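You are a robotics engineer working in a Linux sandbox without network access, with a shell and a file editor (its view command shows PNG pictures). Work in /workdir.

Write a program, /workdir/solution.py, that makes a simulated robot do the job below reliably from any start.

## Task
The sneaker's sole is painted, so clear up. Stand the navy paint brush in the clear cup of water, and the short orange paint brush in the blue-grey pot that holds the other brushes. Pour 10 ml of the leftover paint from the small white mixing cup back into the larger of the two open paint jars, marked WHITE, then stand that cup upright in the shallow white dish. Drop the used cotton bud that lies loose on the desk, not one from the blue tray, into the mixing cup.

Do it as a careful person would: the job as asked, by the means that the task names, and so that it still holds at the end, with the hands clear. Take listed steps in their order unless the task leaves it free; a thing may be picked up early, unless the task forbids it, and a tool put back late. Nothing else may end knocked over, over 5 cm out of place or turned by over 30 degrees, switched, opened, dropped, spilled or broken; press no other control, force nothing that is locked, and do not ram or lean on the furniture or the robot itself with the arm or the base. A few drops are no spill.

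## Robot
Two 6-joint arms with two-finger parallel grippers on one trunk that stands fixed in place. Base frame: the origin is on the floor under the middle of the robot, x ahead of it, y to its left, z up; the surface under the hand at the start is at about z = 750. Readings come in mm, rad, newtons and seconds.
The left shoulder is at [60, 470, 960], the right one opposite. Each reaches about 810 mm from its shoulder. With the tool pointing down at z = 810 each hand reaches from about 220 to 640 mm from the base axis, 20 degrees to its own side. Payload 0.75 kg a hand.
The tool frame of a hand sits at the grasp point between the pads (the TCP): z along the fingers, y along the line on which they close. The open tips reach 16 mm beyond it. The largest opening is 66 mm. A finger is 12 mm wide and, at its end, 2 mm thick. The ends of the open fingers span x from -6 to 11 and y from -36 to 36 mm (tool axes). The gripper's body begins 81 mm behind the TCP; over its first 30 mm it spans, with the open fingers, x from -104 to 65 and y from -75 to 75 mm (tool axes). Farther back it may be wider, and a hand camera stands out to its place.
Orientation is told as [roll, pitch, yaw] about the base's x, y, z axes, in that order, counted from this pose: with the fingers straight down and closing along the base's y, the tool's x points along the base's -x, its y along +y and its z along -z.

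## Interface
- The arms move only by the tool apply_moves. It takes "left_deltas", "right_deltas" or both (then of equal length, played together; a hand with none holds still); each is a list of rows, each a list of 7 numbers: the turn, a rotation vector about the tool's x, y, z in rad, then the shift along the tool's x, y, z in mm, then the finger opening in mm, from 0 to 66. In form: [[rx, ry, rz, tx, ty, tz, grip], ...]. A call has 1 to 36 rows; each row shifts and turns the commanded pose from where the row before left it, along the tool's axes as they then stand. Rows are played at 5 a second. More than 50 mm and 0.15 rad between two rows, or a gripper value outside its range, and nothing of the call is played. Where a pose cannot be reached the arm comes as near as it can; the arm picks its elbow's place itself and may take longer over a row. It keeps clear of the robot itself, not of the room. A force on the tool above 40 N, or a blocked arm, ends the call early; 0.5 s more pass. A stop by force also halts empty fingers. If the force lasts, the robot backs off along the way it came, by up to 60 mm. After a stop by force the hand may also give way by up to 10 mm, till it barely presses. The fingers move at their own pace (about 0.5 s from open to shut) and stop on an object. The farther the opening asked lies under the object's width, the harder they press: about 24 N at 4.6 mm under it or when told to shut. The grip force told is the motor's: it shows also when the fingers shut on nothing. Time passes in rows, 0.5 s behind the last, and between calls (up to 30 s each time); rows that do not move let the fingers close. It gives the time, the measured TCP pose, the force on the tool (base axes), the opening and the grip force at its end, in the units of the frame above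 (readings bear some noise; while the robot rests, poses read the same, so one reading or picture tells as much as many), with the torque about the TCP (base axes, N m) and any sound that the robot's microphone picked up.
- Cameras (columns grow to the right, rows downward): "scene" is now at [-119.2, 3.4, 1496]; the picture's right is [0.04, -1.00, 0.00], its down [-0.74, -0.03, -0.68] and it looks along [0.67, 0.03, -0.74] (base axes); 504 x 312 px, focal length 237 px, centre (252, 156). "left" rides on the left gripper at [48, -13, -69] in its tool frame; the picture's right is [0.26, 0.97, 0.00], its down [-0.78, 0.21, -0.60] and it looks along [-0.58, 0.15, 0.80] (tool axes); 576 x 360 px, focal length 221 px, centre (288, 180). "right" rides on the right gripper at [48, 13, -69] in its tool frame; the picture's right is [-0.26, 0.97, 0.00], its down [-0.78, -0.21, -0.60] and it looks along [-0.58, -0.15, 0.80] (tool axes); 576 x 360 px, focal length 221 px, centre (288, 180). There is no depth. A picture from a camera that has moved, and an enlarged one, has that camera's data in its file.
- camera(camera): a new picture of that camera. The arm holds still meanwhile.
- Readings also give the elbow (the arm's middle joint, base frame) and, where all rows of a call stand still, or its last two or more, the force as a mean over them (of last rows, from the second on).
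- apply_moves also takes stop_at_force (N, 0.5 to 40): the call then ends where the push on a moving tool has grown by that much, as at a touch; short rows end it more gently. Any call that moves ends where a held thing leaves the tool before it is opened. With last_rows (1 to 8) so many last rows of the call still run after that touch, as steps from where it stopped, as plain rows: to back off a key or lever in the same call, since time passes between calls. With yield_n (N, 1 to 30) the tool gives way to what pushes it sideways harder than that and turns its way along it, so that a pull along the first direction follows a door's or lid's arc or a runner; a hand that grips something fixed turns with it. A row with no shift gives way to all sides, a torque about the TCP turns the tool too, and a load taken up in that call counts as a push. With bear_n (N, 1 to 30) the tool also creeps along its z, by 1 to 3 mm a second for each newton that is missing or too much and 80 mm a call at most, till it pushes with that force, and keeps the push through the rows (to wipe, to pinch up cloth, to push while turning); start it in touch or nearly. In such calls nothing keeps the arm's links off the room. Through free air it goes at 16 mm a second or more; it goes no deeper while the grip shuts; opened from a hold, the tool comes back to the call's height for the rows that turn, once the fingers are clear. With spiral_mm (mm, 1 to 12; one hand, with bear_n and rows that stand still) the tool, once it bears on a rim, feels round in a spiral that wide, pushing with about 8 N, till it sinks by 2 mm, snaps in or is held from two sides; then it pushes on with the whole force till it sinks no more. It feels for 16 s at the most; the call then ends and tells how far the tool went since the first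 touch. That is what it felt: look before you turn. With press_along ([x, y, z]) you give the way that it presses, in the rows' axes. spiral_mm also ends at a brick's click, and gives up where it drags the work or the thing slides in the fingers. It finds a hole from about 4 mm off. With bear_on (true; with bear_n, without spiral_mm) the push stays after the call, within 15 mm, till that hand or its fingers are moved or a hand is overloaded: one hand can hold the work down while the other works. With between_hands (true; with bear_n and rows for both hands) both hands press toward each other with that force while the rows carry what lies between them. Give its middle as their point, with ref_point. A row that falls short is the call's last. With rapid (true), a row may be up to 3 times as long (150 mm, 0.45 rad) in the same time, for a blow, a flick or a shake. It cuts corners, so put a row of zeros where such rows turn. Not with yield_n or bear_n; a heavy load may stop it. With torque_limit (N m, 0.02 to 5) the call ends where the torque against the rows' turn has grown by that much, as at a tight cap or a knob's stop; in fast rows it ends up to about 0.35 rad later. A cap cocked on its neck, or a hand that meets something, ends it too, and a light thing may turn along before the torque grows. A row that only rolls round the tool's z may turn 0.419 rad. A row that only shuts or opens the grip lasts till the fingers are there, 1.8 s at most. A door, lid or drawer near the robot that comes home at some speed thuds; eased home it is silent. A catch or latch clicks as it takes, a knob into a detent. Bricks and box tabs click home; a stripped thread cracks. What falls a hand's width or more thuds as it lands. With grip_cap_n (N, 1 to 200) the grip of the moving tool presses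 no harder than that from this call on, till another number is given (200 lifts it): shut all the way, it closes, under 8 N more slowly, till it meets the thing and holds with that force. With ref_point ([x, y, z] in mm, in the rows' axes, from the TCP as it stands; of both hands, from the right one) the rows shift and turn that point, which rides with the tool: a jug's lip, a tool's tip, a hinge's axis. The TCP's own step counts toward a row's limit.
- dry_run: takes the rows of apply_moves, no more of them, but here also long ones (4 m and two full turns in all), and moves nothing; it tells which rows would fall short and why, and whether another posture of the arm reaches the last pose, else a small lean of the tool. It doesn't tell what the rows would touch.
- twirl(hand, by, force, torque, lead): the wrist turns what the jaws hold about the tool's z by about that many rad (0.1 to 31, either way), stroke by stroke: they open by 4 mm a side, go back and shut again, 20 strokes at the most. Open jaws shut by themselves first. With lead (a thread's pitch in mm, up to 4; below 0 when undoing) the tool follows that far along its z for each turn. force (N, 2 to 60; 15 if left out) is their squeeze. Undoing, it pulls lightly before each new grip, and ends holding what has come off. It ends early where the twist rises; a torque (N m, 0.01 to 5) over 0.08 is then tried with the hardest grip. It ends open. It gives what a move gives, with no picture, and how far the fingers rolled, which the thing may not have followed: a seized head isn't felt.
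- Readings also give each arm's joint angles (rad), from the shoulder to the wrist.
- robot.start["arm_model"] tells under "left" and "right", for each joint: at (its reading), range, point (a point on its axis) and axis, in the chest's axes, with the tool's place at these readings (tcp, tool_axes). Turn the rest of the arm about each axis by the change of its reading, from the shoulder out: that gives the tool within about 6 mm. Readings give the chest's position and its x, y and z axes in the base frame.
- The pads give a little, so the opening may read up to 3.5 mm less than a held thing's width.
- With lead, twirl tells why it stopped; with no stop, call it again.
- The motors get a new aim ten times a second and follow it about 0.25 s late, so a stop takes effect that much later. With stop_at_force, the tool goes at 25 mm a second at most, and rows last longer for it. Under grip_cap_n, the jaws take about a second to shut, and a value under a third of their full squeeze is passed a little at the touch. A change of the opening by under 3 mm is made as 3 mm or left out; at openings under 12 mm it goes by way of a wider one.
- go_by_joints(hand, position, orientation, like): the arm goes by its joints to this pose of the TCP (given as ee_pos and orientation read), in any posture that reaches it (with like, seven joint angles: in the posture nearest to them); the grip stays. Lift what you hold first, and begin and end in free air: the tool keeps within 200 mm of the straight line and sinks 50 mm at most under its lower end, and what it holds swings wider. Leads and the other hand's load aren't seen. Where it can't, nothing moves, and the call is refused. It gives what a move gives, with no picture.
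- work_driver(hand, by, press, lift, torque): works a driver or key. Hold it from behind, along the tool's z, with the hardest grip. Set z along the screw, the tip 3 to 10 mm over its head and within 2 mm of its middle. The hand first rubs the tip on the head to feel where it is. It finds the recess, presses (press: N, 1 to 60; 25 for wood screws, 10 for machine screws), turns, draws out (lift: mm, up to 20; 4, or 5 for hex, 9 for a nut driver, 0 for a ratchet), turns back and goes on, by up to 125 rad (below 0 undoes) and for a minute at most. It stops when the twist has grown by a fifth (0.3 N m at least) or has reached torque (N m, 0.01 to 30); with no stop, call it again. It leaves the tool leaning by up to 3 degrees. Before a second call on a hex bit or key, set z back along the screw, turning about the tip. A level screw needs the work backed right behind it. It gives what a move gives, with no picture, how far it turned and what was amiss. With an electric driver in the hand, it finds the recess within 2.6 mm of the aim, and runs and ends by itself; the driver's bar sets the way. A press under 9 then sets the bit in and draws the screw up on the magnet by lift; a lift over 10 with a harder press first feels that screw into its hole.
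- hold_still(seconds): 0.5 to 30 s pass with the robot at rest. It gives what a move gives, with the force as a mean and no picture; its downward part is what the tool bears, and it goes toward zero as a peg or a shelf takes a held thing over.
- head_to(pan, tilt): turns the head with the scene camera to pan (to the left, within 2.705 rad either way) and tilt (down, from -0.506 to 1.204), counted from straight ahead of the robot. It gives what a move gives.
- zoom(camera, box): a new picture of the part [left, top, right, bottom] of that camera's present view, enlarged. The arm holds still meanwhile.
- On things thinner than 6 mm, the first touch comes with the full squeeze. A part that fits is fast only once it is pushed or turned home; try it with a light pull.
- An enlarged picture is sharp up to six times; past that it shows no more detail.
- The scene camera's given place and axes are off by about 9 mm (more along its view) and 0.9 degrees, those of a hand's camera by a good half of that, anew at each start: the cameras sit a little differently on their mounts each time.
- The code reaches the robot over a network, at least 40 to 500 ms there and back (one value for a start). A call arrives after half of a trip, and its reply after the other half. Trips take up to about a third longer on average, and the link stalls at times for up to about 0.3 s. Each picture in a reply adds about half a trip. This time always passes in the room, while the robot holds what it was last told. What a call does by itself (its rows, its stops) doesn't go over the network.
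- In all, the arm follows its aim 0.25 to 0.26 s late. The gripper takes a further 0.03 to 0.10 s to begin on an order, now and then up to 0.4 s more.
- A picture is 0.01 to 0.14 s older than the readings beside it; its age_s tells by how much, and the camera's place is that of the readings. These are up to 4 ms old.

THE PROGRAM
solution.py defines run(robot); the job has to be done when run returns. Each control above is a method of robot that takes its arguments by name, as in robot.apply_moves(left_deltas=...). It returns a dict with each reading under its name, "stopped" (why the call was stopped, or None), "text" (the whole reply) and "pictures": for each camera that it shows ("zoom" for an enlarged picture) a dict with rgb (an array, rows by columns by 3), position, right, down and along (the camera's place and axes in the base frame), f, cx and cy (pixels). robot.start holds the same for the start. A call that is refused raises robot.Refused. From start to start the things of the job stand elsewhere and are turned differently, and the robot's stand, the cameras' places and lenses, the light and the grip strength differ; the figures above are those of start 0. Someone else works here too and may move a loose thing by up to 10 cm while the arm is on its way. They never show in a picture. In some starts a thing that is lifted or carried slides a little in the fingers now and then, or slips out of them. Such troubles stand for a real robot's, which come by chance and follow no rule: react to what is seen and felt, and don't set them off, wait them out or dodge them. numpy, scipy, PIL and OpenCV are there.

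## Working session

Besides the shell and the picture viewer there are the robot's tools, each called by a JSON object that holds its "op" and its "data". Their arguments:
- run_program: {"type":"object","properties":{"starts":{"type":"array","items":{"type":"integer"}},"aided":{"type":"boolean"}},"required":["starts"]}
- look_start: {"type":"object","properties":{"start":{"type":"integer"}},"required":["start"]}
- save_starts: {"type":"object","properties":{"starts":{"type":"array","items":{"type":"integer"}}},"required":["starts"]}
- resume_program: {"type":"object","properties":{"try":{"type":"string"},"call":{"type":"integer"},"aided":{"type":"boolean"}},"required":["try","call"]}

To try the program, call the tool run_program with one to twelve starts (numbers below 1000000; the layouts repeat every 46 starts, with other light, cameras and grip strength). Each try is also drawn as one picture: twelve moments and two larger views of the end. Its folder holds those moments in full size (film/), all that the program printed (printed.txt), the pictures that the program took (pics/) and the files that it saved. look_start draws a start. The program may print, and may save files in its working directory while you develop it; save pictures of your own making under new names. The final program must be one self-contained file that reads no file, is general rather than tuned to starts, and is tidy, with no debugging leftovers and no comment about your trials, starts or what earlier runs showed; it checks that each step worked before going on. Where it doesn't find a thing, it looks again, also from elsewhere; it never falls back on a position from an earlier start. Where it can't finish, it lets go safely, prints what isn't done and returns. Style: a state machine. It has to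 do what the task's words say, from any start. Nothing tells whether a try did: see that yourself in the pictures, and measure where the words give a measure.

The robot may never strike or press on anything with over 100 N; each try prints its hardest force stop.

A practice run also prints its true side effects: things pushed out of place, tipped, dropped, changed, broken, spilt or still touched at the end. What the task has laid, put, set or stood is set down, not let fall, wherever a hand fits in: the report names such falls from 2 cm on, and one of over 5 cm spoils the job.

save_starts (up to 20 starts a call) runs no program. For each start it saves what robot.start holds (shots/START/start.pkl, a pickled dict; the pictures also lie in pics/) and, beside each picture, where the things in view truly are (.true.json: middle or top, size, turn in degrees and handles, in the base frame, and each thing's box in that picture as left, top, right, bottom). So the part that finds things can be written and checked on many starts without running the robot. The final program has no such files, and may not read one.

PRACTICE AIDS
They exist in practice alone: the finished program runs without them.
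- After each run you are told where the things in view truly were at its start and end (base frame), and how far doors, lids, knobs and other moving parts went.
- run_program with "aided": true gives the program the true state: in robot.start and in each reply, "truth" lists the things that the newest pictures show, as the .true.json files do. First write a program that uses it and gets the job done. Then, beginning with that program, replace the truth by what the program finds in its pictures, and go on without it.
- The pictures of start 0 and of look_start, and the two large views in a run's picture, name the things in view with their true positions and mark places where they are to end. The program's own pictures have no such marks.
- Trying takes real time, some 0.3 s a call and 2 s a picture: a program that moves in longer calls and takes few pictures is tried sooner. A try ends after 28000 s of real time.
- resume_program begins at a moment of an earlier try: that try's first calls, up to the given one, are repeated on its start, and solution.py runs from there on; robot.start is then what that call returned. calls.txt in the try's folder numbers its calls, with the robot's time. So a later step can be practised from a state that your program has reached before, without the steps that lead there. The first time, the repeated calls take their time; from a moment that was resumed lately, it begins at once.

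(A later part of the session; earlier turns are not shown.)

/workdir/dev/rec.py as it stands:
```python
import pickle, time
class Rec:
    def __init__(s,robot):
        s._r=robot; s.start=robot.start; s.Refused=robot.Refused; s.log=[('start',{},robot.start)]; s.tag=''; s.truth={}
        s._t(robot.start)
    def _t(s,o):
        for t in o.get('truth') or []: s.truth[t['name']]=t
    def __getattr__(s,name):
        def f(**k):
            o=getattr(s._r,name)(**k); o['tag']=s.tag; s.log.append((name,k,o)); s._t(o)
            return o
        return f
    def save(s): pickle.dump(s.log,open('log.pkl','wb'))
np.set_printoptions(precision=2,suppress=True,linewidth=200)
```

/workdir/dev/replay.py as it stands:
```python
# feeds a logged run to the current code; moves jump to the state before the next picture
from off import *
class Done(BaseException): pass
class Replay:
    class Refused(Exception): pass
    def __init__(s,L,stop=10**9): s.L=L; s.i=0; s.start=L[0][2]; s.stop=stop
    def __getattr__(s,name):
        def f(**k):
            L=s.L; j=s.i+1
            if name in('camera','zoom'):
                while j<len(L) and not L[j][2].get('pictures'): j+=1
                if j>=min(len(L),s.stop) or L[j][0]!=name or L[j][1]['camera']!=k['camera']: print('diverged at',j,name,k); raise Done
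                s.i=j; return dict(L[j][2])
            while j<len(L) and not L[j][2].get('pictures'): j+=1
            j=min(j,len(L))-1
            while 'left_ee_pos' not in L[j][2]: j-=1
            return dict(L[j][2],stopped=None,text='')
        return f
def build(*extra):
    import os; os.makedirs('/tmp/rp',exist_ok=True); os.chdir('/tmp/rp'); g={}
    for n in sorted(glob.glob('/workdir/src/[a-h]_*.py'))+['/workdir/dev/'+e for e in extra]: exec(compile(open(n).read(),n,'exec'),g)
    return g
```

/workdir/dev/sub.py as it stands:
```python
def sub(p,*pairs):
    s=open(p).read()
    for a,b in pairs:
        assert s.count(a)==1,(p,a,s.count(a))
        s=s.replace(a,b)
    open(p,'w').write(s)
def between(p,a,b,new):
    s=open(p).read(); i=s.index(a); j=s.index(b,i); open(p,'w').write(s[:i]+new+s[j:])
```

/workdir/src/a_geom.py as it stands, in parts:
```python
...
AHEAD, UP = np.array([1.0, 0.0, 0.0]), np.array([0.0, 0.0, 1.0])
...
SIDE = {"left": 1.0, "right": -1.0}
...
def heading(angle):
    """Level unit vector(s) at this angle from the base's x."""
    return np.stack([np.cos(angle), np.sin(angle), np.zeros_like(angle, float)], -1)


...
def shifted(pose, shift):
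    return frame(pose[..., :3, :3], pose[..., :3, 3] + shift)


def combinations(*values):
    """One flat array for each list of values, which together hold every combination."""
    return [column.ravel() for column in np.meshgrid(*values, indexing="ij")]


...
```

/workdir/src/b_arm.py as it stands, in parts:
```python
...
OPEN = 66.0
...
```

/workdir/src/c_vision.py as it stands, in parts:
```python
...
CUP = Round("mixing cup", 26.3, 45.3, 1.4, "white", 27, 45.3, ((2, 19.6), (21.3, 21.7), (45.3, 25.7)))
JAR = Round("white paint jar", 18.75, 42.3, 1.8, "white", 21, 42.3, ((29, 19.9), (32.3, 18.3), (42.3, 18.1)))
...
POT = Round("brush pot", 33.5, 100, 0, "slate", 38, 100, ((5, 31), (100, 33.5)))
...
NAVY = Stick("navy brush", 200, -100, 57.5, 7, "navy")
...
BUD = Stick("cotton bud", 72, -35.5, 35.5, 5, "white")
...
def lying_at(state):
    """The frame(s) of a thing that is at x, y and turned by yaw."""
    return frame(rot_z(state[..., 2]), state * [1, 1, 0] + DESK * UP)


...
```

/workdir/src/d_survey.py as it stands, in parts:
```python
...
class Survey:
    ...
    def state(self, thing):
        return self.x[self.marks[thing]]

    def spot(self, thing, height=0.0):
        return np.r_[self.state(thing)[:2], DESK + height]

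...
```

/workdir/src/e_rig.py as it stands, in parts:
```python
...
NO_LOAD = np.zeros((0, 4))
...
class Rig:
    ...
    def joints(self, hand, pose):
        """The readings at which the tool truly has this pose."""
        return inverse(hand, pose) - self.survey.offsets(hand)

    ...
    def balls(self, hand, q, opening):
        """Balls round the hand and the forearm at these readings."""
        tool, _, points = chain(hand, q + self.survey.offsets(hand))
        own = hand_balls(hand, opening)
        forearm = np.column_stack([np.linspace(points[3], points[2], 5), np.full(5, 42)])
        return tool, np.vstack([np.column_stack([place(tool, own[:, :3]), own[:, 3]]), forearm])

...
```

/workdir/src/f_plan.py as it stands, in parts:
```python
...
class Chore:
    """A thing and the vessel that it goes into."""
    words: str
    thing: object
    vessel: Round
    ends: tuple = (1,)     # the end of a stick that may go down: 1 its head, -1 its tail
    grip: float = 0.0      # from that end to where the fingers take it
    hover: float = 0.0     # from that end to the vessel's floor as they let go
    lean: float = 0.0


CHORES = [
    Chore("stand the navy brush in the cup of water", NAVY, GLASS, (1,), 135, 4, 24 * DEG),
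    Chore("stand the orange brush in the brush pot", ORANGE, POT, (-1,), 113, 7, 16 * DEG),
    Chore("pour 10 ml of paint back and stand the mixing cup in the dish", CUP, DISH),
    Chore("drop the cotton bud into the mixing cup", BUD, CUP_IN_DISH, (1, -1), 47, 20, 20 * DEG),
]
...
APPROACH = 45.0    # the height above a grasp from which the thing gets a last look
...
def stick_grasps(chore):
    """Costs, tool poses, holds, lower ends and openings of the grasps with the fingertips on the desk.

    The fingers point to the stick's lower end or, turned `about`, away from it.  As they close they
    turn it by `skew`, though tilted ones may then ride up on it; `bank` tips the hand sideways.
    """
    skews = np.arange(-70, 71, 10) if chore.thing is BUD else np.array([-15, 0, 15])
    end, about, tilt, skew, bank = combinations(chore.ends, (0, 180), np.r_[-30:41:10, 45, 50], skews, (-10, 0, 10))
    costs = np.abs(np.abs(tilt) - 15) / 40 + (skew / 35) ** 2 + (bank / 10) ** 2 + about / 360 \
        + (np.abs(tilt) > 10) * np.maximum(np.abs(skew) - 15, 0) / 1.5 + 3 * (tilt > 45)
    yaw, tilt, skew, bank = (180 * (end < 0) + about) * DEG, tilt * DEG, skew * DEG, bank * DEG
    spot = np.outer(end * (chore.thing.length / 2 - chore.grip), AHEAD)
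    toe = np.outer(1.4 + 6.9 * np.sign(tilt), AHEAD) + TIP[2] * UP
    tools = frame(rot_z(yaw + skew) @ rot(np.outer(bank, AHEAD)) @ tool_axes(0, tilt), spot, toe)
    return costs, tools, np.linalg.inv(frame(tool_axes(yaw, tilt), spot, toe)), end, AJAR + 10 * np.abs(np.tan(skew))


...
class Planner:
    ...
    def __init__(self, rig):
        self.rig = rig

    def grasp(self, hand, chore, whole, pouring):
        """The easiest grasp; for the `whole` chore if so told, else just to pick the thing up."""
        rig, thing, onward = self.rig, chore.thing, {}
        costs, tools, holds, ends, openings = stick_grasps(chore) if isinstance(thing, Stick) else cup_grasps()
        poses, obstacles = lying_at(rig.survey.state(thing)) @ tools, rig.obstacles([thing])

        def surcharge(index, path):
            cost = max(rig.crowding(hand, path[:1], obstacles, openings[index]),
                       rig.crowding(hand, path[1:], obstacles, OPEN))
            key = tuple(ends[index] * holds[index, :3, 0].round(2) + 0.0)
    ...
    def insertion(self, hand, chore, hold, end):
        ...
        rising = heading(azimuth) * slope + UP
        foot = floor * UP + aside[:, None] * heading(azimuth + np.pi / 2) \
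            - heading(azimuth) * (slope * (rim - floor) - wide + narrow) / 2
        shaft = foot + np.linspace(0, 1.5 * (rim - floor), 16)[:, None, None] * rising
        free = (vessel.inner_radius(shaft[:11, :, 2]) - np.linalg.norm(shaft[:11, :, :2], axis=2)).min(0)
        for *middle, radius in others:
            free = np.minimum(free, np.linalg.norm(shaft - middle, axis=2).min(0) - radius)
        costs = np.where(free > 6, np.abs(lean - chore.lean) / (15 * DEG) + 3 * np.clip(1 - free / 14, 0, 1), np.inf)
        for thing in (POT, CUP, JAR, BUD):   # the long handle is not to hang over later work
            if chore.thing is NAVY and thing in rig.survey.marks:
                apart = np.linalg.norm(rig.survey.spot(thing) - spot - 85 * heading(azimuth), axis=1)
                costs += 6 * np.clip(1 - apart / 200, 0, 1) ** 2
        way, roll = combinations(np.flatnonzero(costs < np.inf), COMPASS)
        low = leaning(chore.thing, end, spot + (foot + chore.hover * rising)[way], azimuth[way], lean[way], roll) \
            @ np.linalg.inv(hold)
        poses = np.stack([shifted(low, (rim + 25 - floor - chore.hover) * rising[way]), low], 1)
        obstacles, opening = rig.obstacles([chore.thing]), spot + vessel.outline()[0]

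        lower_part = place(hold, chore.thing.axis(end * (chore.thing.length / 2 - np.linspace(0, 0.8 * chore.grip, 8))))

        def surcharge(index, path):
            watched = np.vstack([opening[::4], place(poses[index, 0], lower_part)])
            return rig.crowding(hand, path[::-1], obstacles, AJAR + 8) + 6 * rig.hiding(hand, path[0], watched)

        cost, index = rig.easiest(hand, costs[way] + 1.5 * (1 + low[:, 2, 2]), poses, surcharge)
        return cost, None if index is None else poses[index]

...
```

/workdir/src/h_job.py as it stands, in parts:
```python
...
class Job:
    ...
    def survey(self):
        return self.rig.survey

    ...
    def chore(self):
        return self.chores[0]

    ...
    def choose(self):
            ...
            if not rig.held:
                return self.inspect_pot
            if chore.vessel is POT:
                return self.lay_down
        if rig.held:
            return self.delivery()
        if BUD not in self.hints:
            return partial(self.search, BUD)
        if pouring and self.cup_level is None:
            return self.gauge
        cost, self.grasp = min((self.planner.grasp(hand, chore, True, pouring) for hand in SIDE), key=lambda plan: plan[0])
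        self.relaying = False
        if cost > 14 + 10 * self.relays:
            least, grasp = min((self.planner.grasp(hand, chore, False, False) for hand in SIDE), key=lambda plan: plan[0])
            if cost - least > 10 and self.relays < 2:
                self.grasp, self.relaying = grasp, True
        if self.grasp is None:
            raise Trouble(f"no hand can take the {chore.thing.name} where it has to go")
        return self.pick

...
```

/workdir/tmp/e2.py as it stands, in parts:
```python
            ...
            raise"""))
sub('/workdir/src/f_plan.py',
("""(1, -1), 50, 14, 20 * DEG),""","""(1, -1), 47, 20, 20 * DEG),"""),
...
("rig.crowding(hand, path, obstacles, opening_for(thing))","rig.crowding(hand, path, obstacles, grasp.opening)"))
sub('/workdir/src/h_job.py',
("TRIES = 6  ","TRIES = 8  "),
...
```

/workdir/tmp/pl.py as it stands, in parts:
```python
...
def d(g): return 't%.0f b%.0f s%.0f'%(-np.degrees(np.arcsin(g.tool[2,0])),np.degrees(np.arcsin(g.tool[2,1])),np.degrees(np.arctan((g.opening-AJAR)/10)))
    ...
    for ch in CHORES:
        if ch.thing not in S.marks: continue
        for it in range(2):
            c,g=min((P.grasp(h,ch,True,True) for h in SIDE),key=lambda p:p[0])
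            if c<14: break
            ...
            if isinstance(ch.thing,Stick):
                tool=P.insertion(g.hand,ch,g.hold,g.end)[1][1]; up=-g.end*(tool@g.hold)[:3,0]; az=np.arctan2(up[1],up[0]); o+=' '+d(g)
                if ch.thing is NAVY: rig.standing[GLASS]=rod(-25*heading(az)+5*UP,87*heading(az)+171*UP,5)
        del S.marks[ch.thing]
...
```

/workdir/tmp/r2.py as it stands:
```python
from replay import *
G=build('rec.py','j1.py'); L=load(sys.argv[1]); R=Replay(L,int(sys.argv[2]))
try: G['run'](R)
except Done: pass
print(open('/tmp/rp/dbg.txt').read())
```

```bash
cd /workdir && cat > tmp/e4.py <<'EOF'
from sub import *
sub('/workdir/src/f_plan.py',
("    grip: float = 0.0      # from that end to where the fingers take it","    grips: tuple = ()      # from that end to where the fingers take it, the best first"),
("(1,), 135, 4,","(1,), (135,), 4,"),("(-1,), 113, 7,","(-1,), (113,), 7,"),("(1, -1), 47, 20,","(1, -1), (47, 58), 20,"),
("""    end, about, tilt, skew, bank = combinations(chore.ends, (0, 180), np.r_[-30:41:10, 45, 50], skews, (-10, 0, 10))
""","""    end, grip, about, tilt, skew, bank = combinations(
        chore.ends, chore.grips, (0, 180), np.r_[-30:41:10, 45, 50], skews, (-10, 0, 10))
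"""),
("/ 1.5 + 3 * (tilt > 45)","/ 1.5 + 3 * (tilt > 45) + (grip - chore.grips[0]) / 6"),
("(chore.thing.length / 2 - chore.grip), AHEAD)","(chore.thing.length / 2 - grip), AHEAD)"),
("0.8 * chore.grip, 8","0.8 * chore.grips[0], 8"),
("""        self.rig = rig

""","""        self.rig = rig
        self.reserved = NO_LOAD   # balls where an arm will have to be for the bud

    def reserve(self, chore):
        grasp = min((self.grasp(hand, chore, False, False) for hand in SIDE), key=lambda plan: plan[0])[1]
        if grasp:
            tool = lying_at(self.rig.survey.state(chore.thing)) @ grasp.tool
            self.reserved = np.vstack([self.rig.balls(grasp.hand, self.rig.joints(grasp.hand, shifted(tool, up * UP)), OPEN)[1]
                                       for up in (0, APPROACH)])

"""),
("""        for thing in (POT, CUP, JAR, BUD):   # the long handle is not to hang over later work
            if chore.thing is NAVY and thing in rig.survey.marks:
                apart = np.linalg.norm(rig.survey.spot(thing) - spot - 85 * heading(azimuth), axis=1)
                costs += 6 * np.clip(1 - apart / 200, 0, 1) ** 2
""","""        if chore.thing is NAVY:   # its long handle is not to hang over later work
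            handle = spot + np.array([45, 85])[:, None, None] * heading(azimuth) + np.array([110, 170])[:, None, None] * UP
            for thing in {POT, CUP, JAR, BUD} & set(rig.survey.marks):
                costs += 6 * np.clip(1 - np.linalg.norm((rig.survey.spot(thing) - handle[1])[:, :2], axis=1) / 200, 0, 1) ** 2
            apart = np.linalg.norm(handle[:, :, None] - self.reserved[:, :3], axis=3) - self.reserved[:, 3]
            costs += 10 * np.clip(1 - apart.min((0, 2), initial=50) / 50, 0, 1.2) ** 2
"""))
sub('/workdir/src/h_job.py',
("""        if pouring and self.cup_level is None:
            return self.gauge
""","""        if pouring and self.cup_level is None:
            return self.gauge
        if chore.thing is NAVY and BUD in self.survey.marks:
            self.planner.reserve(CHORES[-1])
"""))
sub('/workdir/tmp/pl.py',("        if ch.thing not in S.marks: continue\n","        if ch.thing not in S.marks: continue\n        if ch.thing is NAVY and BUD in S.marks: P.reserve(CHORES[-1])\n"),
("o+=' '+d(g)\n","o+=' '+d(g)+' az%.0f'%np.degrees(az)*(ch.thing is NAVY)\n"))
EOF
./py tmp/e4.py; ./py tmp/pl.py "range(15)" > tmp/o1.txt & cd /workdir; ./py tmp/pl.py "range(15,30)" > tmp/o2.txt; wait; cat tmp/o1.txt tmp/o2.txt
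```

```text
 0 | r 1.9 t40 b0 s0 az-150 | r 6.1 t10 b0 s15 | l 0.0 | l 5.8 t10 b10 s20  6s
 1 | r 1.9 t40 b0 s0 az-150 | r 3.8 t40 b0 s0 | l 0.1 | r 8.4 t20 b10 s0  5s
 2 | r 3.0 t20 b-10 s15 az180 | r 5.4 t10 b0 s15 | l 0.0 | l 3.4 t40 b0 s10  7s
 3 | r 3.4 t20 b-10 s15 az165 | r 5.2 t-20 b0 s0 | l 0.2 | l 3.4 t40 b0 s10  6s
 4 | r 3.8 t-20 b0 s0 az-150 | r 4.8 t39 b10 s15 | l 0.6 | l 5.0 t45 b0 s10  6s
 5 | r 1.8 t30 b0 s15 az0 | r 5.9 t20 b10 s15 | l 2.1 | l 2.8 t40 b0 s10  7s
 6 | r 1.2 t30 b0 s0 az15 | r 8.5 t0 b0 s0 | l 0.2  4s
 7 | r 4.5 t10 b-10 s15 az0 | r 9.9 t-20 b10 s15 | l 0.4 | l 4.0 t20 b0 s0  8s
 8 | r 2.4 t-30 b0 s15 az-45 | RELAY(inf) r 6.2 t44 b10 s15 lay 2.1 | r 3.9 t45 b0 s15 | l 0.1 | l 10.0 t29 b-10 s20  7s
 9 | r 5.4 t20 b10 s15 az-30 | r 4.1 t40 b0 s15 | l 3.1 | r 3.6 t40 b0 s10  8s
10 | r 2.3 t-30 b0 s0 az-15 | r 6.1 t10 b0 s15 | l 0.1 | r 4.1 t30 b0 s0  7s
11 | r 2.5 t40 b0 s0 az-75 | r 5.2 t10 b0 s0 | l 0.7 | l 5.9 t10 b-10 s0  8s
12 | r 5.0 t40 b0 s0 az-120 | r 4.8 t10 b0 s0 | l 0.1 | r 9.5 t29 b-10 s10  8s
13 | r 2.2 t30 b0 s0 az-150 | r 4.8 t39 b10 s15 | l 0.1 | r 6.2 t40 b0 s10  9s
14 | r 7.1 t20 b-10 s0 az180 | r 6.1 t44 b-10 s0 | l 0.0 | l 4.3 t39 b10 s10  8s
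15 | r 1.9 t-30 b0 s0 az15 | r 6.8 t10 b0 s15 | l 0.7 | l 4.9 t40 b0 s10  6s
16 | r 5.1 t10 b-10 s15 az0 | r 4.1 t40 b0 s15 | l 0.1 | l 3.5 t40 b0 s10  10s
17 | r 2.8 t30 b0 s15 az-15 | r 3.8 t40 b0 s15 | l 0.0 | l 7.5 t10 b10 s40  8s
18 | r 1.6 t-20 b0 s0 az90 | RELAY(inf) l 0.2 t20 b0 s0 lay 1.9 | r 4.5 t20 b0 s0 | l 2.4  4s
19 | r 3.1 t30 b0 s15 az-150 | r 5.8 t29 b-10 s15 | l 0.1 | l 6.7 t10 b10 s20  9s
20 | r 2.3 t40 b0 s0 az-60 | r 7.2 t-10 b-10 s15 | l 0.1 | l 5.2 t20 b-10 s10  6s
21 | r 1.3 t30 b0 s0 az165 | r 4.8 t40 b0 s15 | l 0.5 | l 3.5 t40 b0 s0  6s
22 | r 3.2 t20 b-10 s15 az-150 | r 4.7 t20 b0 s0 | l 0.0 | l 7.2 t39 b-10 s20  7s
23 | r 6.4 t10 b-10 s15 az-150 | r 6.5 t10 b-10 s15 | l 0.4 | r 10.5 t45 b0 s10  5s
24 | r 2.2 t-10 b0 s15 az75 | r 4.6 t20 b0 s15 | l 1.1  6s
25 | l 1.2 t20 b0 s0 az-135 | r 4.7 t20 b0 s15 | l 0.0  4s
26 | r 1.3 t30 b0 s0 az180 | RELAY(inf) r 1.1 t20 b0 s15 lay 1.6 | r 4.0 t45 b0 s0 | l 1.2 | l 3.8 t20 b0 s0  14s
27 | r 1.3 t30 b0 s0 az180 | r 8.1 t10 b0 s15 | l 0.2 | l 2.9 t40 b0 s0  13s
28 | r 4.8 t10 b0 s15 az-15 | r 4.1 t30 b0 s15 | l 0.1 | l 3.7 t40 b0 s10  8s
29 | r 1.7 t-20 b0 s0 az15 | r 7.1 t-10 b-10 s15 | l 0.0  5s
```

```bash
cd /workdir && ./mk dev/rec.py dev/j1.py && python -m pyflakes solution.py 2>/dev/null | head; python -c "import ast;ast.parse(open('solution.py').read())"; ./py tmp/r2.py 014_start6 50 | tail -5 | cut -c1-200
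```

```text
   look l 0mm  +0 
   buds 0.92[519.  55.]
   grasp right  tilt 40 bank 0 skew 0 1
== pick:navy t=77 call 47
```

{"op": "run_program", "data": {"starts": [0,4,6,12,3,7,8,9], "aided": true}}

```text
start 0: the program ran to its end; ended at 430 s after 279 calls; force stops 0; side effects: none; picture: runs/019_start0/film.png
truly, at the start (base frame, mm): navy paint brush middle [391.0, -273.0, 753.0], turned 79.0 degrees; rinsing cup middle [490.0, -2.0, 793.0], turned -123.0 degrees; short orange paint brush middle [296.0, 21.0, 753.0], turned 166.0 degrees; brush pot middle [505.0, -225.0, 800.0], turned 180.0 degrees; mixing cup middle [343.0, 189.0, 773.0], turned 171.0 degrees; white paint jar middle [439.0, 181.0, 771.0], turned 26.0 degrees; white paint dish middle [314.0, 403.0, 764.0], turned 56.0 degrees; cotton bud middle [514.0, 84.0, 752.0], turned -163.0 degrees; red paint brush middle [485.0, -232.0, 838.0], turned 179.0 degrees; yellow paint brush middle [484.0, -219.0, 837.0], turned -178.0 degrees; wax dauber middle [492.0, -142.0, 785.0], turned -180.0 degrees; yellow jar cap middle [484.0, 346.0, 789.0], turned -90.0 degrees; yellow paint jar middle [484.0, 346.0, 771.0], turned -90.0 degrees; folded cleaning cloth middle [555.0, 210.0, 753.0], its own corners [[617.0, 280.0, 751.0], [610.0, 281.0, 753.0], [611.0, 277.0, 754.0], [615.0, 273.0, 756.0]], 27% lying open; black jar cap middle [486.0, 422.0, 789.0], turned -90.0 degrees; red jar cap middle [547.0, 366.0, 789.0], turned -90.0 degrees
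truly, at the end (base frame, mm): navy paint brush middle [484.0, -34.0, 844.0], turned 71.0 degrees; rinsing cup middle [490.0, -2.0, 793.0], turned -123.0 degrees; short orange paint brush middle [523.0, -224.0, 822.0], turned 61.0 degrees; brush pot middle [505.0, -225.0, 800.0], turned 180.0 degrees; mixing cup middle [315.0, 402.0, 780.0], turned -142.0 degrees; white paint jar middle [439.0, 181.0, 771.0], turned 26.0 degrees; white paint dish middle [314.0, 403.0, 764.0], turned 56.0 degrees; cotton bud middle [308.0, 415.0, 795.0], turned -59.0 degrees; black jar cap middle [486.0, 422.0, 789.0], turned -90.0 degrees; yellow jar cap middle [484.0, 346.0, 789.0], turned -90.0 degrees; black paint jar middle [486.0, 422.0, 771.0], turned -90.0 degrees; yellow paint jar middle [484.0, 346.0, 771.0], turned -90.0 degrees; kitchen scale tare button middle [504.0, -605.0, 769.0], slid to -0.0 (shut 0.0, open 2.0); red jar cap middle [547.0, 366.0, 789.0], turned -90.0 degrees; red paint jar middle [547.0, 366.0, 771.0], turned -90.0 degrees; sponge middle [520.0, 630.0, 766.0]
truly, parts that move: kitchen scale tare button slides from 0 (shut) to 2 (open) mm: -0 at the start, -0 to -0 on the way, -0 at the end
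trouble: the right arm was stopped: stopped in row 2 (right hand): the held thing left the tool; the commanded pose is now the measured one
not done: pour 10 ml of paint back; about 14 ml seem to have left the cup

start 4: the program ran to its end; ended at 441 s after 243 calls; force stops 0; side effects: none; picture: runs/019_start4/film.png
truly, at the start (base frame, mm): navy paint brush middle [294.0, -228.0, 753.0], turned -91.0 degrees; rinsing cup middle [477.0, -119.0, 793.0], turned -154.0 degrees; short orange paint brush middle [259.0, -158.0, 753.0], turned -92.0 degrees; brush pot middle [505.0, -325.0, 800.0], turned 180.0 degrees; mixing cup middle [405.0, -4.0, 773.0], turned -150.0 degrees; white paint jar middle [440.0, 96.0, 771.0], turned 178.0 degrees; white paint dish middle [371.0, 257.0, 764.0], turned 143.0 degrees; cotton bud middle [573.0, -67.0, 752.0], turned 132.0 degrees; yellow jar cap middle [484.0, 246.0, 789.0], turned -90.0 degrees; yellow paint brush middle [484.0, -319.0, 837.0], turned -178.0 degrees; yellow paint jar middle [484.0, 246.0, 771.0], turned -90.0 degrees; folded cleaning cloth middle [555.0, 110.0, 753.0], its own corners [[617.0, 180.0, 751.0], [610.0, 180.0, 753.0], [611.0, 176.0, 754.0], [615.0, 173.0, 756.0]], 27% lying open; red jar cap middle [547.0, 266.0, 789.0], turned -90.0 degrees; black jar cap middle [486.0, 322.0, 789.0], turned -90.0 degrees; wax dauber middle [492.0, -242.0, 785.0], turned 180.0 degrees; red paint jar middle [547.0, 266.0, 771.0], turned -90.0 degrees
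truly, at the end (base frame, mm): navy paint brush middle [447.0, -133.0, 844.0], turned 24.0 degrees; rinsing cup middle [477.0, -119.0, 793.0], turned -154.0 degrees; short orange paint brush middle [521.0, -330.0, 822.0], turned 38.0 degrees; brush pot middle [505.0, -325.0, 800.0], turned 180.0 degrees; mixing cup middle [371.0, 259.0, 780.0], turned -120.0 degrees; white paint jar middle [440.0, 96.0, 771.0], turned 178.0 degrees; white paint dish middle [371.0, 257.0, 764.0], turned 143.0 degrees; cotton bud middle [366.0, 273.0, 796.0], turned 105.0 degrees; black jar cap middle [486.0, 322.0, 789.0], turned -90.0 degrees; sponge middle [520.0, 530.0, 766.0]; small spray bottle middle [530.0, 670.0, 862.0], turned -150.0 degrees; black paint jar middle [486.0, 322.0, 771.0], turned -90.0 degrees; yellow jar cap middle [484.0, 246.0, 789.0], turned -90.0 degrees; wax dauber middle [492.0, -242.0, 785.0], turned 180.0 degrees; yellow paint jar middle [484.0, 246.0, 771.0], turned -90.0 degrees; red jar cap middle [547.0, 266.0, 789.0], turned -90.0 degrees
truly, parts that move: middle desk drawer slides from 0 (shut) to 220 (open) mm: 0 at the start, 0 to 0 on the way, 0 at the end; right desk drawer slides from 0 (shut) to 220 (open) mm: 0 at the start, 0 to 0 on the way, 0 at the end; small spray bottle trigger turns from 0 (shut) to 20 (open) degrees: -0 at the start, -0 to -0 on the way, -0 at the end

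start 6: the program ran to its end; ended at 425 s after 270 calls; force stops 0; side effects: none; picture: runs/019_start6/film.png
truly, at the start (base frame, mm): navy paint brush middle [297.0, -205.0, 753.0], turned 112.0 degrees; rinsing cup middle [496.0, -62.0, 793.0], turned 4.0 degrees; short orange paint brush middle [286.0, -47.0, 753.0], turned -161.0 degrees; brush pot middle [505.0, -275.0, 800.0], turned 180.0 degrees; mixing cup middle [426.0, 59.0, 773.0], turned 99.0 degrees; white paint jar middle [353.0, 127.0, 771.0], turned 134.0 degrees; white paint dish middle [237.0, 323.0, 764.0], turned 81.0 degrees; wax dauber middle [492.0, -192.0, 785.0], turned 180.0 degrees; yellow jar cap middle [484.0, 296.0, 789.0], turned -90.0 degrees; yellow paint jar middle [484.0, 296.0, 771.0], turned -90.0 degrees; black jar cap middle [486.0, 372.0, 789.0], turned -90.0 degrees; red jar cap middle [547.0, 316.0, 789.0], turned -90.0 degrees; open wax tin middle [590.0, -245.0, 760.0], turned 180.0 degrees; folded cleaning cloth middle [555.0, 160.0, 753.0], its own corners [[617.0, 230.0, 751.0], [610.0, 230.0, 753.0], [611.0, 226.0, 754.0], [615.0, 223.0, 756.0]], 27% lying open; black paint jar middle [486.0, 372.0, 771.0], turned -90.0 degrees; red paint jar middle [547.0, 316.0, 771.0], turned -90.0 degrees
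truly, at the end (base frame, mm): navy paint brush middle [467.0, -77.0, 844.0], turned 27.0 degrees; rinsing cup middle [496.0, -62.0, 793.0], turned 4.0 degrees; short orange paint brush middle [522.0, -273.0, 822.0], turned 63.0 degrees; brush pot middle [505.0, -275.0, 800.0], turned 180.0 degrees; mixing cup middle [240.0, 324.0, 780.0], turned -50.0 degrees; white paint jar middle [353.0, 127.0, 771.0], turned 134.0 degrees; white paint dish middle [237.0, 323.0, 764.0], turned 81.0 degrees; cotton bud middle [221.0, 330.0, 799.0], turned -14.0 degrees; black jar cap middle [486.0, 372.0, 789.0], turned -90.0 degrees; black paint jar middle [486.0, 372.0, 771.0], turned -90.0 degrees; yellow jar cap middle [484.0, 296.0, 789.0], turned -90.0 degrees; sponge middle [520.0, 580.0, 766.0]; yellow paint jar middle [484.0, 296.0, 771.0], turned -90.0 degrees; small spray bottle middle [530.0, 720.0, 862.0], turned -150.0 degrees; red jar cap middle [547.0, 316.0, 789.0], turned -90.0 degrees; red paint jar middle [547.0, 316.0, 771.0], turned -90.0 degrees
truly, parts that move: small spray bottle trigger turns from 0 (shut) to 20 (open) degrees: -0 at the start, -0 to -0 on the way, -0 at the end; kitchen scale tare button slides from 0 (shut) to 2 (open) mm: -0 at the start, -0 to -0 on the way, -0 at the end; right desk drawer slides from 0 (shut) to 220 (open) mm: 0 at the start, 0 to 0 on the way, 0 at the end; middle desk drawer slides from 0 (shut) to 220 (open) mm: 0 at the start, 0 to 0 on the way, 0 at the end
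trouble: the navy brush is not in the hand
not done: pour 10 ml of paint back; about 18 ml seem to have left the cup

start 12: the program ran to its end; ended at 579 s after 334 calls; force stops 0; side effects: none; picture: runs/019_start12/film.png
truly, at the start (base frame, mm): navy paint brush middle [342.0, -373.0, 753.0], turned 115.0 degrees; rinsing cup middle [480.0, -115.0, 793.0], turned 89.0 degrees; short orange paint brush middle [343.0, -69.0, 753.0], turned -120.0 degrees; brush pot middle [505.0, -325.0, 800.0], turned 180.0 degrees; mixing cup middle [238.0, -61.0, 773.0], turned -91.0 degrees; white paint jar middle [317.0, 63.0, 771.0], turned 133.0 degrees; white paint dish middle [238.0, 220.0, 764.0], turned -170.0 degrees; cotton bud middle [549.0, -91.0, 752.0], turned 112.0 degrees; red paint brush middle [485.0, -332.0, 838.0], turned 179.0 degrees; yellow paint brush middle [484.0, -319.0, 837.0], turned -178.0 degrees; wax dauber middle [492.0, -242.0, 785.0], turned -180.0 degrees; yellow jar cap middle [484.0, 246.0, 789.0], turned -90.0 degrees; open wax tin middle [590.0, -295.0, 760.0], turned 180.0 degrees; folded cleaning cloth middle [555.0, 110.0, 753.0], its own corners [[617.0, 180.0, 751.0], [610.0, 181.0, 753.0], [611.0, 177.0, 754.0], [615.0, 173.0, 756.0]], 27% lying open; yellow paint jar middle [484.0, 246.0, 771.0], turned -90.0 degrees; red jar cap middle [547.0, 266.0, 789.0], turned -90.0 degrees
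truly, at the end (base frame, mm): navy paint brush middle [478.0, -84.0, 842.0], turned -87.0 degrees; rinsing cup middle [480.0, -115.0, 793.0], turned 89.0 degrees; brush pot middle [505.0, -325.0, 800.0], turned 180.0 degrees; mixing cup middle [239.0, 220.0, 780.0], turned -91.0 degrees; white paint jar middle [317.0, 63.0, 771.0], turned 133.0 degrees; white paint dish middle [238.0, 220.0, 764.0], turned -171.0 degrees; cotton bud middle [239.0, 240.0, 799.0], turned 93.0 degrees; black jar cap middle [486.0, 322.0, 789.0], turned -90.0 degrees; sponge middle [520.0, 530.0, 766.0]; small spray bottle middle [530.0, 670.0, 862.0], turned -150.0 degrees; black paint jar middle [486.0, 322.0, 771.0], turned -90.0 degrees; yellow jar cap middle [484.0, 246.0, 789.0], turned -90.0 degrees; wax dauber middle [492.0, -242.0, 785.0], turned -180.0 degrees; yellow paint jar middle [484.0, 246.0, 771.0], turned -90.0 degrees; red jar cap middle [547.0, 266.0, 789.0], turned -90.0 degrees; right desk drawer middle [309.0, -535.0, 633.0], slid to 0.0 (shut 0.0, open 220.0)
truly, parts that move: right desk drawer slides from 0 (shut) to 220 (open) mm: 0 at the start, 0 to 0 on the way, 0 at the end; middle desk drawer slides from 0 (shut) to 220 (open) mm: 0 at the start, 0 to 0 on the way, 0 at the end; left desk drawer slides from 0 (shut) to 220 (open) mm: 0 at the start, 0 to 0 on the way, 0 at the end
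trouble: the cotton bud does not show where it was
trouble: the cotton bud is not in the hand
trouble: no clear way for the left arm

start 3: the program ran to its end; ended at 401 s after 278 calls; force stops 0; side effects: none; picture: runs/019_start3/film.png
truly, at the start (base frame, mm): navy paint brush middle [281.0, -258.0, 753.0], turned -51.0 degrees; rinsing cup middle [500.0, -85.0, 793.0], turned -92.0 degrees; short orange paint brush middle [260.0, -68.0, 753.0], turned 58.0 degrees; brush pot middle [505.0, -275.0, 800.0], turned 180.0 degrees; mixing cup middle [355.0, 145.0, 773.0], turned -161.0 degrees; white paint jar middle [402.0, 233.0, 771.0], turned -129.0 degrees; white paint dish middle [255.0, 275.0, 764.0], turned 121.0 degrees; cotton bud middle [565.0, 29.0, 752.0], turned 105.0 degrees; yellow jar cap middle [484.0, 296.0, 789.0], turned -90.0 degrees; yellow paint jar middle [484.0, 296.0, 771.0], turned -90.0 degrees; folded cleaning cloth middle [555.0, 160.0, 753.0], its own corners [[617.0, 230.0, 751.0], [610.0, 230.0, 753.0], [611.0, 226.0, 754.0], [615.0, 223.0, 756.0]], 27% lying open; black jar cap middle [486.0, 372.0, 789.0], turned -90.0 degrees; red jar cap middle [547.0, 316.0, 789.0], turned -90.0 degrees; yellow paint brush middle [484.0, -269.0, 837.0], turned -178.0 degrees; black paint jar middle [486.0, 372.0, 771.0], turned -90.0 degrees; red paint jar middle [547.0, 316.0, 771.0], turned -90.0 degrees
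truly, at the end (base frame, mm): navy paint brush middle [470.0, -76.0, 842.0], turned -20.0 degrees; rinsing cup middle [500.0, -85.0, 793.0], turned -92.0 degrees; brush pot middle [505.0, -275.0, 800.0], turned 180.0 degrees; mixing cup middle [256.0, 276.0, 780.0], turned 65.0 degrees; white paint jar middle [402.0, 233.0, 771.0], turned -129.0 degrees; white paint dish middle [255.0, 275.0, 764.0], turned 121.0 degrees; cotton bud middle [250.0, 283.0, 792.0], turned 145.0 degrees; black jar cap middle [486.0, 372.0, 789.0], turned -90.0 degrees; black paint jar middle [486.0, 372.0, 771.0], turned -90.0 degrees; yellow jar cap middle [484.0, 296.0, 789.0], turned -90.0 degrees; sponge middle [520.0, 580.0, 766.0]; yellow paint jar middle [484.0, 296.0, 771.0], turned -90.0 degrees; kitchen scale tare button middle [504.0, -655.0, 769.0], slid to -0.0 (shut 0.0, open 2.0); red jar cap middle [547.0, 316.0, 789.0], turned -90.0 degrees; small spray bottle middle [530.0, 720.0, 862.0], turned -150.0 degrees; kitchen scale middle [590.0, -600.0, 759.0], turned -90.0 degrees
truly, parts that move: kitchen scale tare button slides from 0 (shut) to 2 (open) mm: -0 at the start, -0 to -0 on the way, -0 at the end; middle desk drawer slides from 0 (shut) to 220 (open) mm: 0 at the start, 0 to 0 on the way, 0 at the end
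trouble: the right arm was stopped: stopped in row 2 (right hand): the held thing left the tool; the commanded pose is now the measured one

start 7: the program ran to its end; ended at 1085 s after 738 calls; force stops 0; side effects: mixing cup tipped; spilled 12 ml or g; something was spilt; picture: runs/019_start7/film.png
truly, at the start (base frame, mm): navy paint brush middle [269.0, -318.0, 753.0], turned -39.0 degrees; rinsing cup middle [452.0, -55.0, 793.0], turned 169.0 degrees; short orange paint brush middle [233.0, -121.0, 753.0], turned 94.0 degrees; brush pot middle [455.0, -275.0, 800.0], turned 180.0 degrees; mixing cup middle [356.0, -63.0, 773.0], turned -168.0 degrees; white paint jar middle [268.0, 81.0, 771.0], turned 139.0 degrees; white paint dish middle [341.0, 289.0, 764.0], turned 126.0 degrees; cotton bud middle [408.0, 58.0, 752.0], turned 131.0 degrees; red paint brush middle [435.0, -282.0, 838.0], turned 179.0 degrees; yellow paint brush middle [434.0, -269.0, 837.0], turned -178.0 degrees; folded cleaning cloth middle [505.0, 160.0, 753.0], its own corners [[567.0, 230.0, 751.0], [560.0, 230.0, 753.0], [561.0, 226.0, 754.0], [565.0, 223.0, 756.0]], 27% lying open; yellow jar cap middle [434.0, 296.0, 789.0], turned -90.0 degrees; yellow paint jar middle [434.0, 296.0, 771.0], turned -90.0 degrees; wax dauber middle [442.0, -192.0, 785.0], turned 180.0 degrees; red jar cap middle [497.0, 316.0, 789.0], turned -90.0 degrees; red paint jar middle [497.0, 316.0, 771.0], turned -90.0 degrees
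truly, at the end (base frame, mm): navy paint brush middle [483.0, -48.0, 844.0], turned -169.0 degrees; rinsing cup middle [452.0, -55.0, 793.0], turned 169.0 degrees; short orange paint brush middle [472.0, -274.0, 822.0], turned 59.0 degrees; brush pot middle [455.0, -275.0, 800.0], turned 180.0 degrees; mixing cup middle [289.0, 41.0, 774.0], turned -123.0 degrees; white paint jar middle [253.0, 91.0, 771.0], turned 148.0 degrees; white paint dish middle [341.0, 289.0, 764.0], turned 126.0 degrees; cotton bud middle [351.0, 106.0, 752.0], turned -15.0 degrees; black jar cap middle [436.0, 372.0, 789.0], turned -90.0 degrees; black paint jar middle [436.0, 372.0, 771.0], turned -90.0 degrees; yellow jar cap middle [434.0, 296.0, 789.0], turned -90.0 degrees; sponge middle [470.0, 580.0, 766.0]; yellow paint jar middle [434.0, 296.0, 771.0], turned -90.0 degrees; red jar cap middle [497.0, 316.0, 789.0], turned -90.0 degrees; small spray bottle middle [480.0, 720.0, 862.0], turned -150.0 degrees; red paint jar middle [497.0, 316.0, 771.0], turned -90.0 degrees
truly, parts that move: kitchen scale tare button slides from 0 (shut) to 2 (open) mm: -0 at the start, -0 to -0 on the way, -0 at the end; spare caps drawer slides from 0 (shut) to 120 (open) mm: 0 at the start, 0 to 0 on the way, 0 at the end; eyelets drawer slides from 0 (shut) to 120 (open) mm: 0 at the start, 0 to 0 on the way, 0 at the end; chalk drawer slides from 0 (shut) to 120 (open) mm: 0 at the start, 0 to 0 on the way, 0 at the end; small spray bottle trigger turns from 0 (shut) to 20 (open) degrees: -0 at the start, -0 to -0 on the way, -0 at the end
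trouble: the right arm was stopped: stopped in row 3 (right hand): the held thing left the tool; the commanded pose is now the measured one
trouble: the navy brush is not in the hand
trouble: the orange brush is not in the hand
trouble: the right arm was stopped: stopped in row 4 (right hand): the held thing left the tool; the commanded pose is now the measured one
trouble: the mixing cup is not in the hand
trouble: the mixing cup is nowhere to be seen
trouble: the mixing cup does not show where it was
trouble: the mixing cup is nowhere to be seen
trouble: the cup in the dish does not show where it was
trouble: the cup in the dish does not show where it was
trouble: the cup in the dish does not show where it was
trouble: the cup in the dish does not show where it was
trouble: the cup in the dish does not show where it was
trouble: the cup in the dish does not show where it was
trouble: the cup in the dish does not show where it was
trouble: the cup in the dish does not show where it was
not done: pour 10 ml of paint back and stand the mixing cup in the dish
not done: drop the cotton bud into the mixing cup

start 8: the program ran to its end; ended at 707 s after 525 calls; force stops 0; side effects: none; picture: runs/019_start8/film.png
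truly, at the start (base frame, mm): navy paint brush middle [278.0, -353.0, 753.0], turned -140.0 degrees; rinsing cup middle [456.0, -113.0, 793.0], turned 125.0 degrees; short orange paint brush middle [231.0, -196.0, 753.0], turned 109.0 degrees; brush pot middle [505.0, -325.0, 800.0], turned 180.0 degrees; mixing cup middle [242.0, -55.0, 773.0], turned 101.0 degrees; white paint jar middle [352.0, 152.0, 771.0], turned 30.0 degrees; white paint dish middle [295.0, 342.0, 764.0], turned 121.0 degrees; cotton bud middle [548.0, -5.0, 752.0], turned -158.0 degrees; red paint brush middle [484.0, -332.0, 838.0], turned 179.0 degrees; yellow paint brush middle [484.0, -319.0, 837.0], turned -178.0 degrees; wax dauber middle [492.0, -242.0, 785.0], turned 180.0 degrees; open wax tin middle [590.0, -295.0, 760.0], turned 180.0 degrees; yellow jar cap middle [484.0, 246.0, 789.0], turned -90.0 degrees; brown sneaker middle [629.0, -435.0, 801.0], turned -176.0 degrees; yellow paint jar middle [484.0, 246.0, 771.0], turned -90.0 degrees; folded cleaning cloth middle [555.0, 110.0, 753.0], its own corners [[617.0, 180.0, 751.0], [610.0, 180.0, 753.0], [611.0, 176.0, 754.0], [615.0, 173.0, 756.0]], 27% lying open
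truly, at the end (base frame, mm): navy paint brush middle [454.0, -146.0, 846.0], turned 74.0 degrees; rinsing cup middle [456.0, -113.0, 793.0], turned 125.0 degrees; short orange paint brush middle [231.0, -196.0, 753.0], turned 109.0 degrees; brush pot middle [505.0, -325.0, 800.0], turned 180.0 degrees; mixing cup middle [242.0, -55.0, 773.0], turned 101.0 degrees; white paint jar middle [352.0, 152.0, 771.0], turned 30.0 degrees; white paint dish middle [295.0, 342.0, 764.0], turned 121.0 degrees; cotton bud middle [350.0, -99.0, 752.0], turned -105.0 degrees; red paint brush middle [484.0, -332.0, 838.0], turned 179.0 degrees; yellow paint brush middle [484.0, -319.0, 837.0], turned -178.0 degrees; black jar cap middle [486.0, 322.0, 789.0], turned -90.0 degrees; sponge middle [520.0, 530.0, 766.0]; small spray bottle middle [530.0, 670.0, 862.0], turned -150.0 degrees; black paint jar middle [486.0, 322.0, 771.0], turned -90.0 degrees; yellow jar cap middle [484.0, 246.0, 789.0], turned -90.0 degrees; yellow paint jar middle [484.0, 246.0, 771.0], turned -90.0 degrees
truly, parts that move: small spray bottle trigger turns from 0 (shut) to 20 (open) degrees: -0 at the start, -0 to -0 on the way, -0 at the end; right desk drawer slides from 0 (shut) to 220 (open) mm: 0 at the start, 0 to 0 on the way, 0 at the end; middle desk drawer slides from 0 (shut) to 220 (open) mm: 0 at the start, 0 to 0 on the way, 0 at the end; left desk drawer slides from 0 (shut) to 220 (open) mm: 0 at the start, 0 to 0 on the way, 0 at the end
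trouble: the orange brush does not show where it was
trouble: the orange brush does not show where it was
trouble: the orange brush does not show where it was
trouble: the orange brush does not show where it was
trouble: the orange brush does not show where it was
trouble: the orange brush does not show where it was
trouble: the orange brush does not show where it was
trouble: the orange brush does not show where it was
trouble: the mixing cup does not show where it was
trouble: the mixing cup does not show where it was
trouble: the mixing cup does not show where it was
trouble: the mixing cup does not show where it was
trouble: the mixing cup does not show where it was
trouble: the mixing cup does not show where it was
trouble: the mixing cup does not show where it was
trouble: the mixing cup does not show where it was
trouble: the right arm was stopped: stopped in row 3 (right hand): the held thing left the tool; the commanded pose is now the measured one
trouble: the cotton bud is not in the hand
trouble: the cotton bud is not in the hand
trouble: the cotton bud is not in the hand
trouble: the cup in the dish does not show where it was
trouble: the cup in the dish does not show where it was
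trouble: the cup in the dish does not show where it was
trouble: the cup in the dish does not show where it was
not done: stand the orange brush in the brush pot
not done: pour 10 ml of paint back and stand the mixing cup in the dish
not done: drop the cotton bud into the mixing cup

start 9: the program ran to its end; ended at 290 s after 204 calls; force stops 0; side effects: brush short is still touched; picture: runs/019_start9/film.png
truly, at the start (base frame, mm): navy paint brush middle [282.0, -379.0, 753.0], turned 40.0 degrees; rinsing cup middle [446.0, -163.0, 793.0], turned 180.0 degrees; short orange paint brush middle [242.0, -5.0, 753.0], turned 0.0 degrees; brush pot middle [455.0, -325.0, 800.0], turned 180.0 degrees; mixing cup middle [250.0, -107.0, 773.0], turned 168.0 degrees; white paint jar middle [401.0, 167.0, 771.0], turned 108.0 degrees; white paint dish middle [241.0, 124.0, 764.0], turned 115.0 degrees; cotton bud middle [459.0, -72.0, 752.0], turned 145.0 degrees; red paint brush middle [435.0, -332.0, 838.0], turned 179.0 degrees; yellow paint brush middle [434.0, -319.0, 837.0], turned -178.0 degrees; wax dauber middle [442.0, -242.0, 785.0], turned -180.0 degrees; open wax tin middle [540.0, -295.0, 760.0], turned 180.0 degrees; yellow jar cap middle [434.0, 246.0, 789.0], turned -90.0 degrees; brown sneaker middle [580.0, -435.0, 801.0], turned -176.0 degrees; folded cleaning cloth middle [505.0, 110.0, 753.0], its own corners [[567.0, 180.0, 751.0], [560.0, 181.0, 753.0], [561.0, 177.0, 754.0], [565.0, 173.0, 756.0]], 27% lying open; yellow paint jar middle [434.0, 246.0, 771.0], turned -90.0 degrees
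truly, at the end (base frame, mm): navy paint brush middle [414.0, -162.0, 844.0], turned -2.0 degrees; rinsing cup middle [446.0, -163.0, 793.0], turned -180.0 degrees; short orange paint brush middle [362.0, -78.0, 826.0], turned 90.0 degrees; brush pot middle [455.0, -325.0, 800.0], turned 180.0 degrees; mixing cup middle [250.0, -107.0, 773.0], turned 168.0 degrees; white paint jar middle [401.0, 167.0, 771.0], turned 108.0 degrees; white paint dish middle [241.0, 124.0, 764.0], turned 115.0 degrees; cotton bud middle [459.0, -72.0, 752.0], turned 145.0 degrees; wax dauber middle [442.0, -242.0, 785.0], turned -180.0 degrees; folded cleaning cloth middle [505.0, 110.0, 753.0], its own corners [[567.0, 180.0, 751.0], [560.0, 181.0, 753.0], [561.0, 177.0, 754.0], [565.0, 173.0, 756.0]], 27% lying open; yellow jar cap middle [434.0, 246.0, 789.0], turned -90.0 degrees; yellow paint jar middle [434.0, 246.0, 771.0], turned -90.0 degrees; grey insole middle [632.0, -177.0, 752.0], turned 3.0 degrees; open wax tin middle [540.0, -295.0, 760.0], turned 180.0 degrees; paper tissue middle [677.0, -63.0, 757.0], its own corners [[789.0, -31.0, 761.0], [652.0, 14.0, 769.0], [556.0, -120.0, 750.0], [710.0, -117.0, 750.0]], 100% lying open; black jar cap middle [436.0, 322.0, 789.0], turned -90.0 degrees
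truly, parts that move: small spray bottle trigger turns from 0 (shut) to 20 (open) degrees: -0 at the start, -0 to -0 on the way, -0 at the end
trouble: the navy brush is not in the hand
trouble: no clear way for the right arm
trouble: no clear way for the right arm
trouble: no clear way for the right arm
trouble: no clear way for the right arm
trouble: no clear way for the right arm
trouble: no clear way for the right arm
trouble: no clear way for the right arm
trouble: no clear way for the right arm
trouble: no clear way for the right arm
trouble: no clear way for the right arm
trouble: no clear way for the right arm
trouble: no clear way for the right arm
trouble: no clear way for the right arm
trouble: no clear way for the right arm
trouble: no clear way for the right arm
trouble: no clear way for the right arm
not done: stand the orange brush in the brush pot
not done: pour 10 ml of paint back and stand the mixing cup in the dish
not done: drop the cotton bud into the mixing cup
```

```bash
cd /workdir; grep -v "look [lr] [0-9]*mm  +\|== look_over\|watch\|sticks\|^   cup \[\|== recover" runs/019_start7/dbg.txt | cut -c1-150 | sed -n 6,64p
```

```text
   buds 0.87[405.  65.] 0.65[ 481. -242.] 0.64[482. -52.] 0.61[414. -51.] 0.60[656. 491.] 0.59[486. -19.] 0.57[292.  66.] 0.57[570. -92.] 0.52[629. -8
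   buds 0.91[408.  57.]
   grasp right  tilt 10 bank -10 skew 15 1
== pick:navy t=81 call 47
   touch -1.0
   touch 0.0
   MOVED 64 navy paint brush [269.0, -319.0, 753.0] [262.0, -327.0, 753.0] t 107.8
   shut: width 4.3 force [ 1.3  0.6 -0.2] toe z 2.7
   !! Trouble('the right arm was stopped: stopped in row 3 (right hand): the held thing left the tool; the commanded pose is now the measured one')
   hold1 0.84 [ 0.2 -0.7 -0.2] [-4.3 -0.  17.2] width 0.0  ('true', [2.0, 1.0, 19.0])
   !! Trouble('the navy brush is not in the hand')
   grasp right  tilt -10 bank 10 skew 15 1
== pick:navy t=118 call 77
   look r 1mm *navy 1.00/0.8 +1 [-0.8  1.1]
   touch -0.8
   touch 0.8
   MOVED 92 navy paint brush [260.0, -328.0, 753.0] [252.0, -334.0, 753.0] t 144.9
   shut: width 4.6 force [ 6.1  7.3 -0.6] toe z 2.2
   hold1 0.84 [  0.4 -36.   -0.5] [ 5.5 -0.4  1.9] width 4.6  ('true', [0.0, -1.0, 2.0])
== insert:navy t=150 call 96
   look r 0mm jar 0.37/1.0 +0 
   hold2 0.76 [-0.   0.8 -0. ] [ 8.3 -0.2  8. ] width 4.6  ('true', [0.0, 4.0, 6.0])
   hold2 0.67 [-0.  -0.1  0.2] [ 1.3 -0.  -0.6] width 4.6  ('true', [-8.0, 4.0, -1.0])
   MOVED 107 navy paint brush [473.0, -48.0, 862.0] [483.0, -48.0, 844.0] t 168.3
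== verify_stick:navy t=172 call 109
   look r 3mm jar 0.42/1.0 +1 [0.  0.3]
   grasp right  tilt -29 bank 10 skew 15 -1
== pick:orange t=184 call 121
   touch 1.7
   touch 2.7
   shut: width 0.0 force [-0.2 -1.7  0. ] toe z 5.3
   hold1 0.05 [-0.   2.   0.2] [ 0.4 -0.3 -2. ] width 0.0  ('true', [-31.0, -20.0, 42.0])
   !! Trouble('the orange brush is not in the hand')
   grasp right  tilt 10 bank -10 skew 15 -1
== pick:orange t=220 call 147
   look r 1mm *orange 0.92/1.0 +0 [-0.4 -0. ]
   touch -2.0
   touch -1.6
   MOVED 166 short orange paint brush [233.0, -121.0, 753.0] [243.0, -121.0, 754.0] t 250.8
   shut: width 4.8 force [0.1 2.1 0.1] toe z -0.1
   hold1 0.00 [-0. -0.  0.] [-0.  0.  0.] width 4.8  ('true', [-2.0, 0.0, 0.0])
== insert:orange t=256 call 170
   look r 2mm jar 0.23/1.0 +2 
   hold2 0.83 [ 0.  -1.3  0.5] [-2.8  0.   6.3] width 4.8  ('true', [-2.0, -1.0, 4.0])
   MOVED 177 short orange paint brush [475.0, -280.0, 830.0] [472.0, -274.0, 822.0] t 271.8
== verify_stick:orange t=276 call 179
== gauge:cup t=289 call 191
   level cup [ 0.31 20.4 ] [ 0.37 20.8 ] [ 0.56 19.9 ] [ 0.31 21.5 ]
   tilt 78.8
   grasp right relay tilt 28 bank 0 skew 77 1
== pick:cup t=306 call 203
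   shut: width 51.1 force [0.2 0.3 3.8] toe z 27.7
   hold1 0.60 [ 0.3  1.  -0.4] [-0.3 -0.   3.2] width 51.1 tilt 1.5 ('true', [1.0, -1.0, -0.0])
== lay_down:cup t=326 call 214
   MOVED 222 white paint jar [265.0, 81.0, 771.0] [252.0, 90.0, 771.0] t 343.2
   !! Trouble('the right arm was stopped: stopped in row 4 (right hand): the held thing left the tool; the commanded pose is now the measured one')
   hold1 0.23 [ 0.5 17.7 -0. ] [ -8.   -1.2 -12.7] width 0.0 tilt 17.1 ('true', [61.0, 12.0, 48.0])
   !! Trouble('the mixing cup is not in the hand')
   jar [396 185] dish [ 1 -1] water [0 0] pot [-1  0] cup MISSING
```

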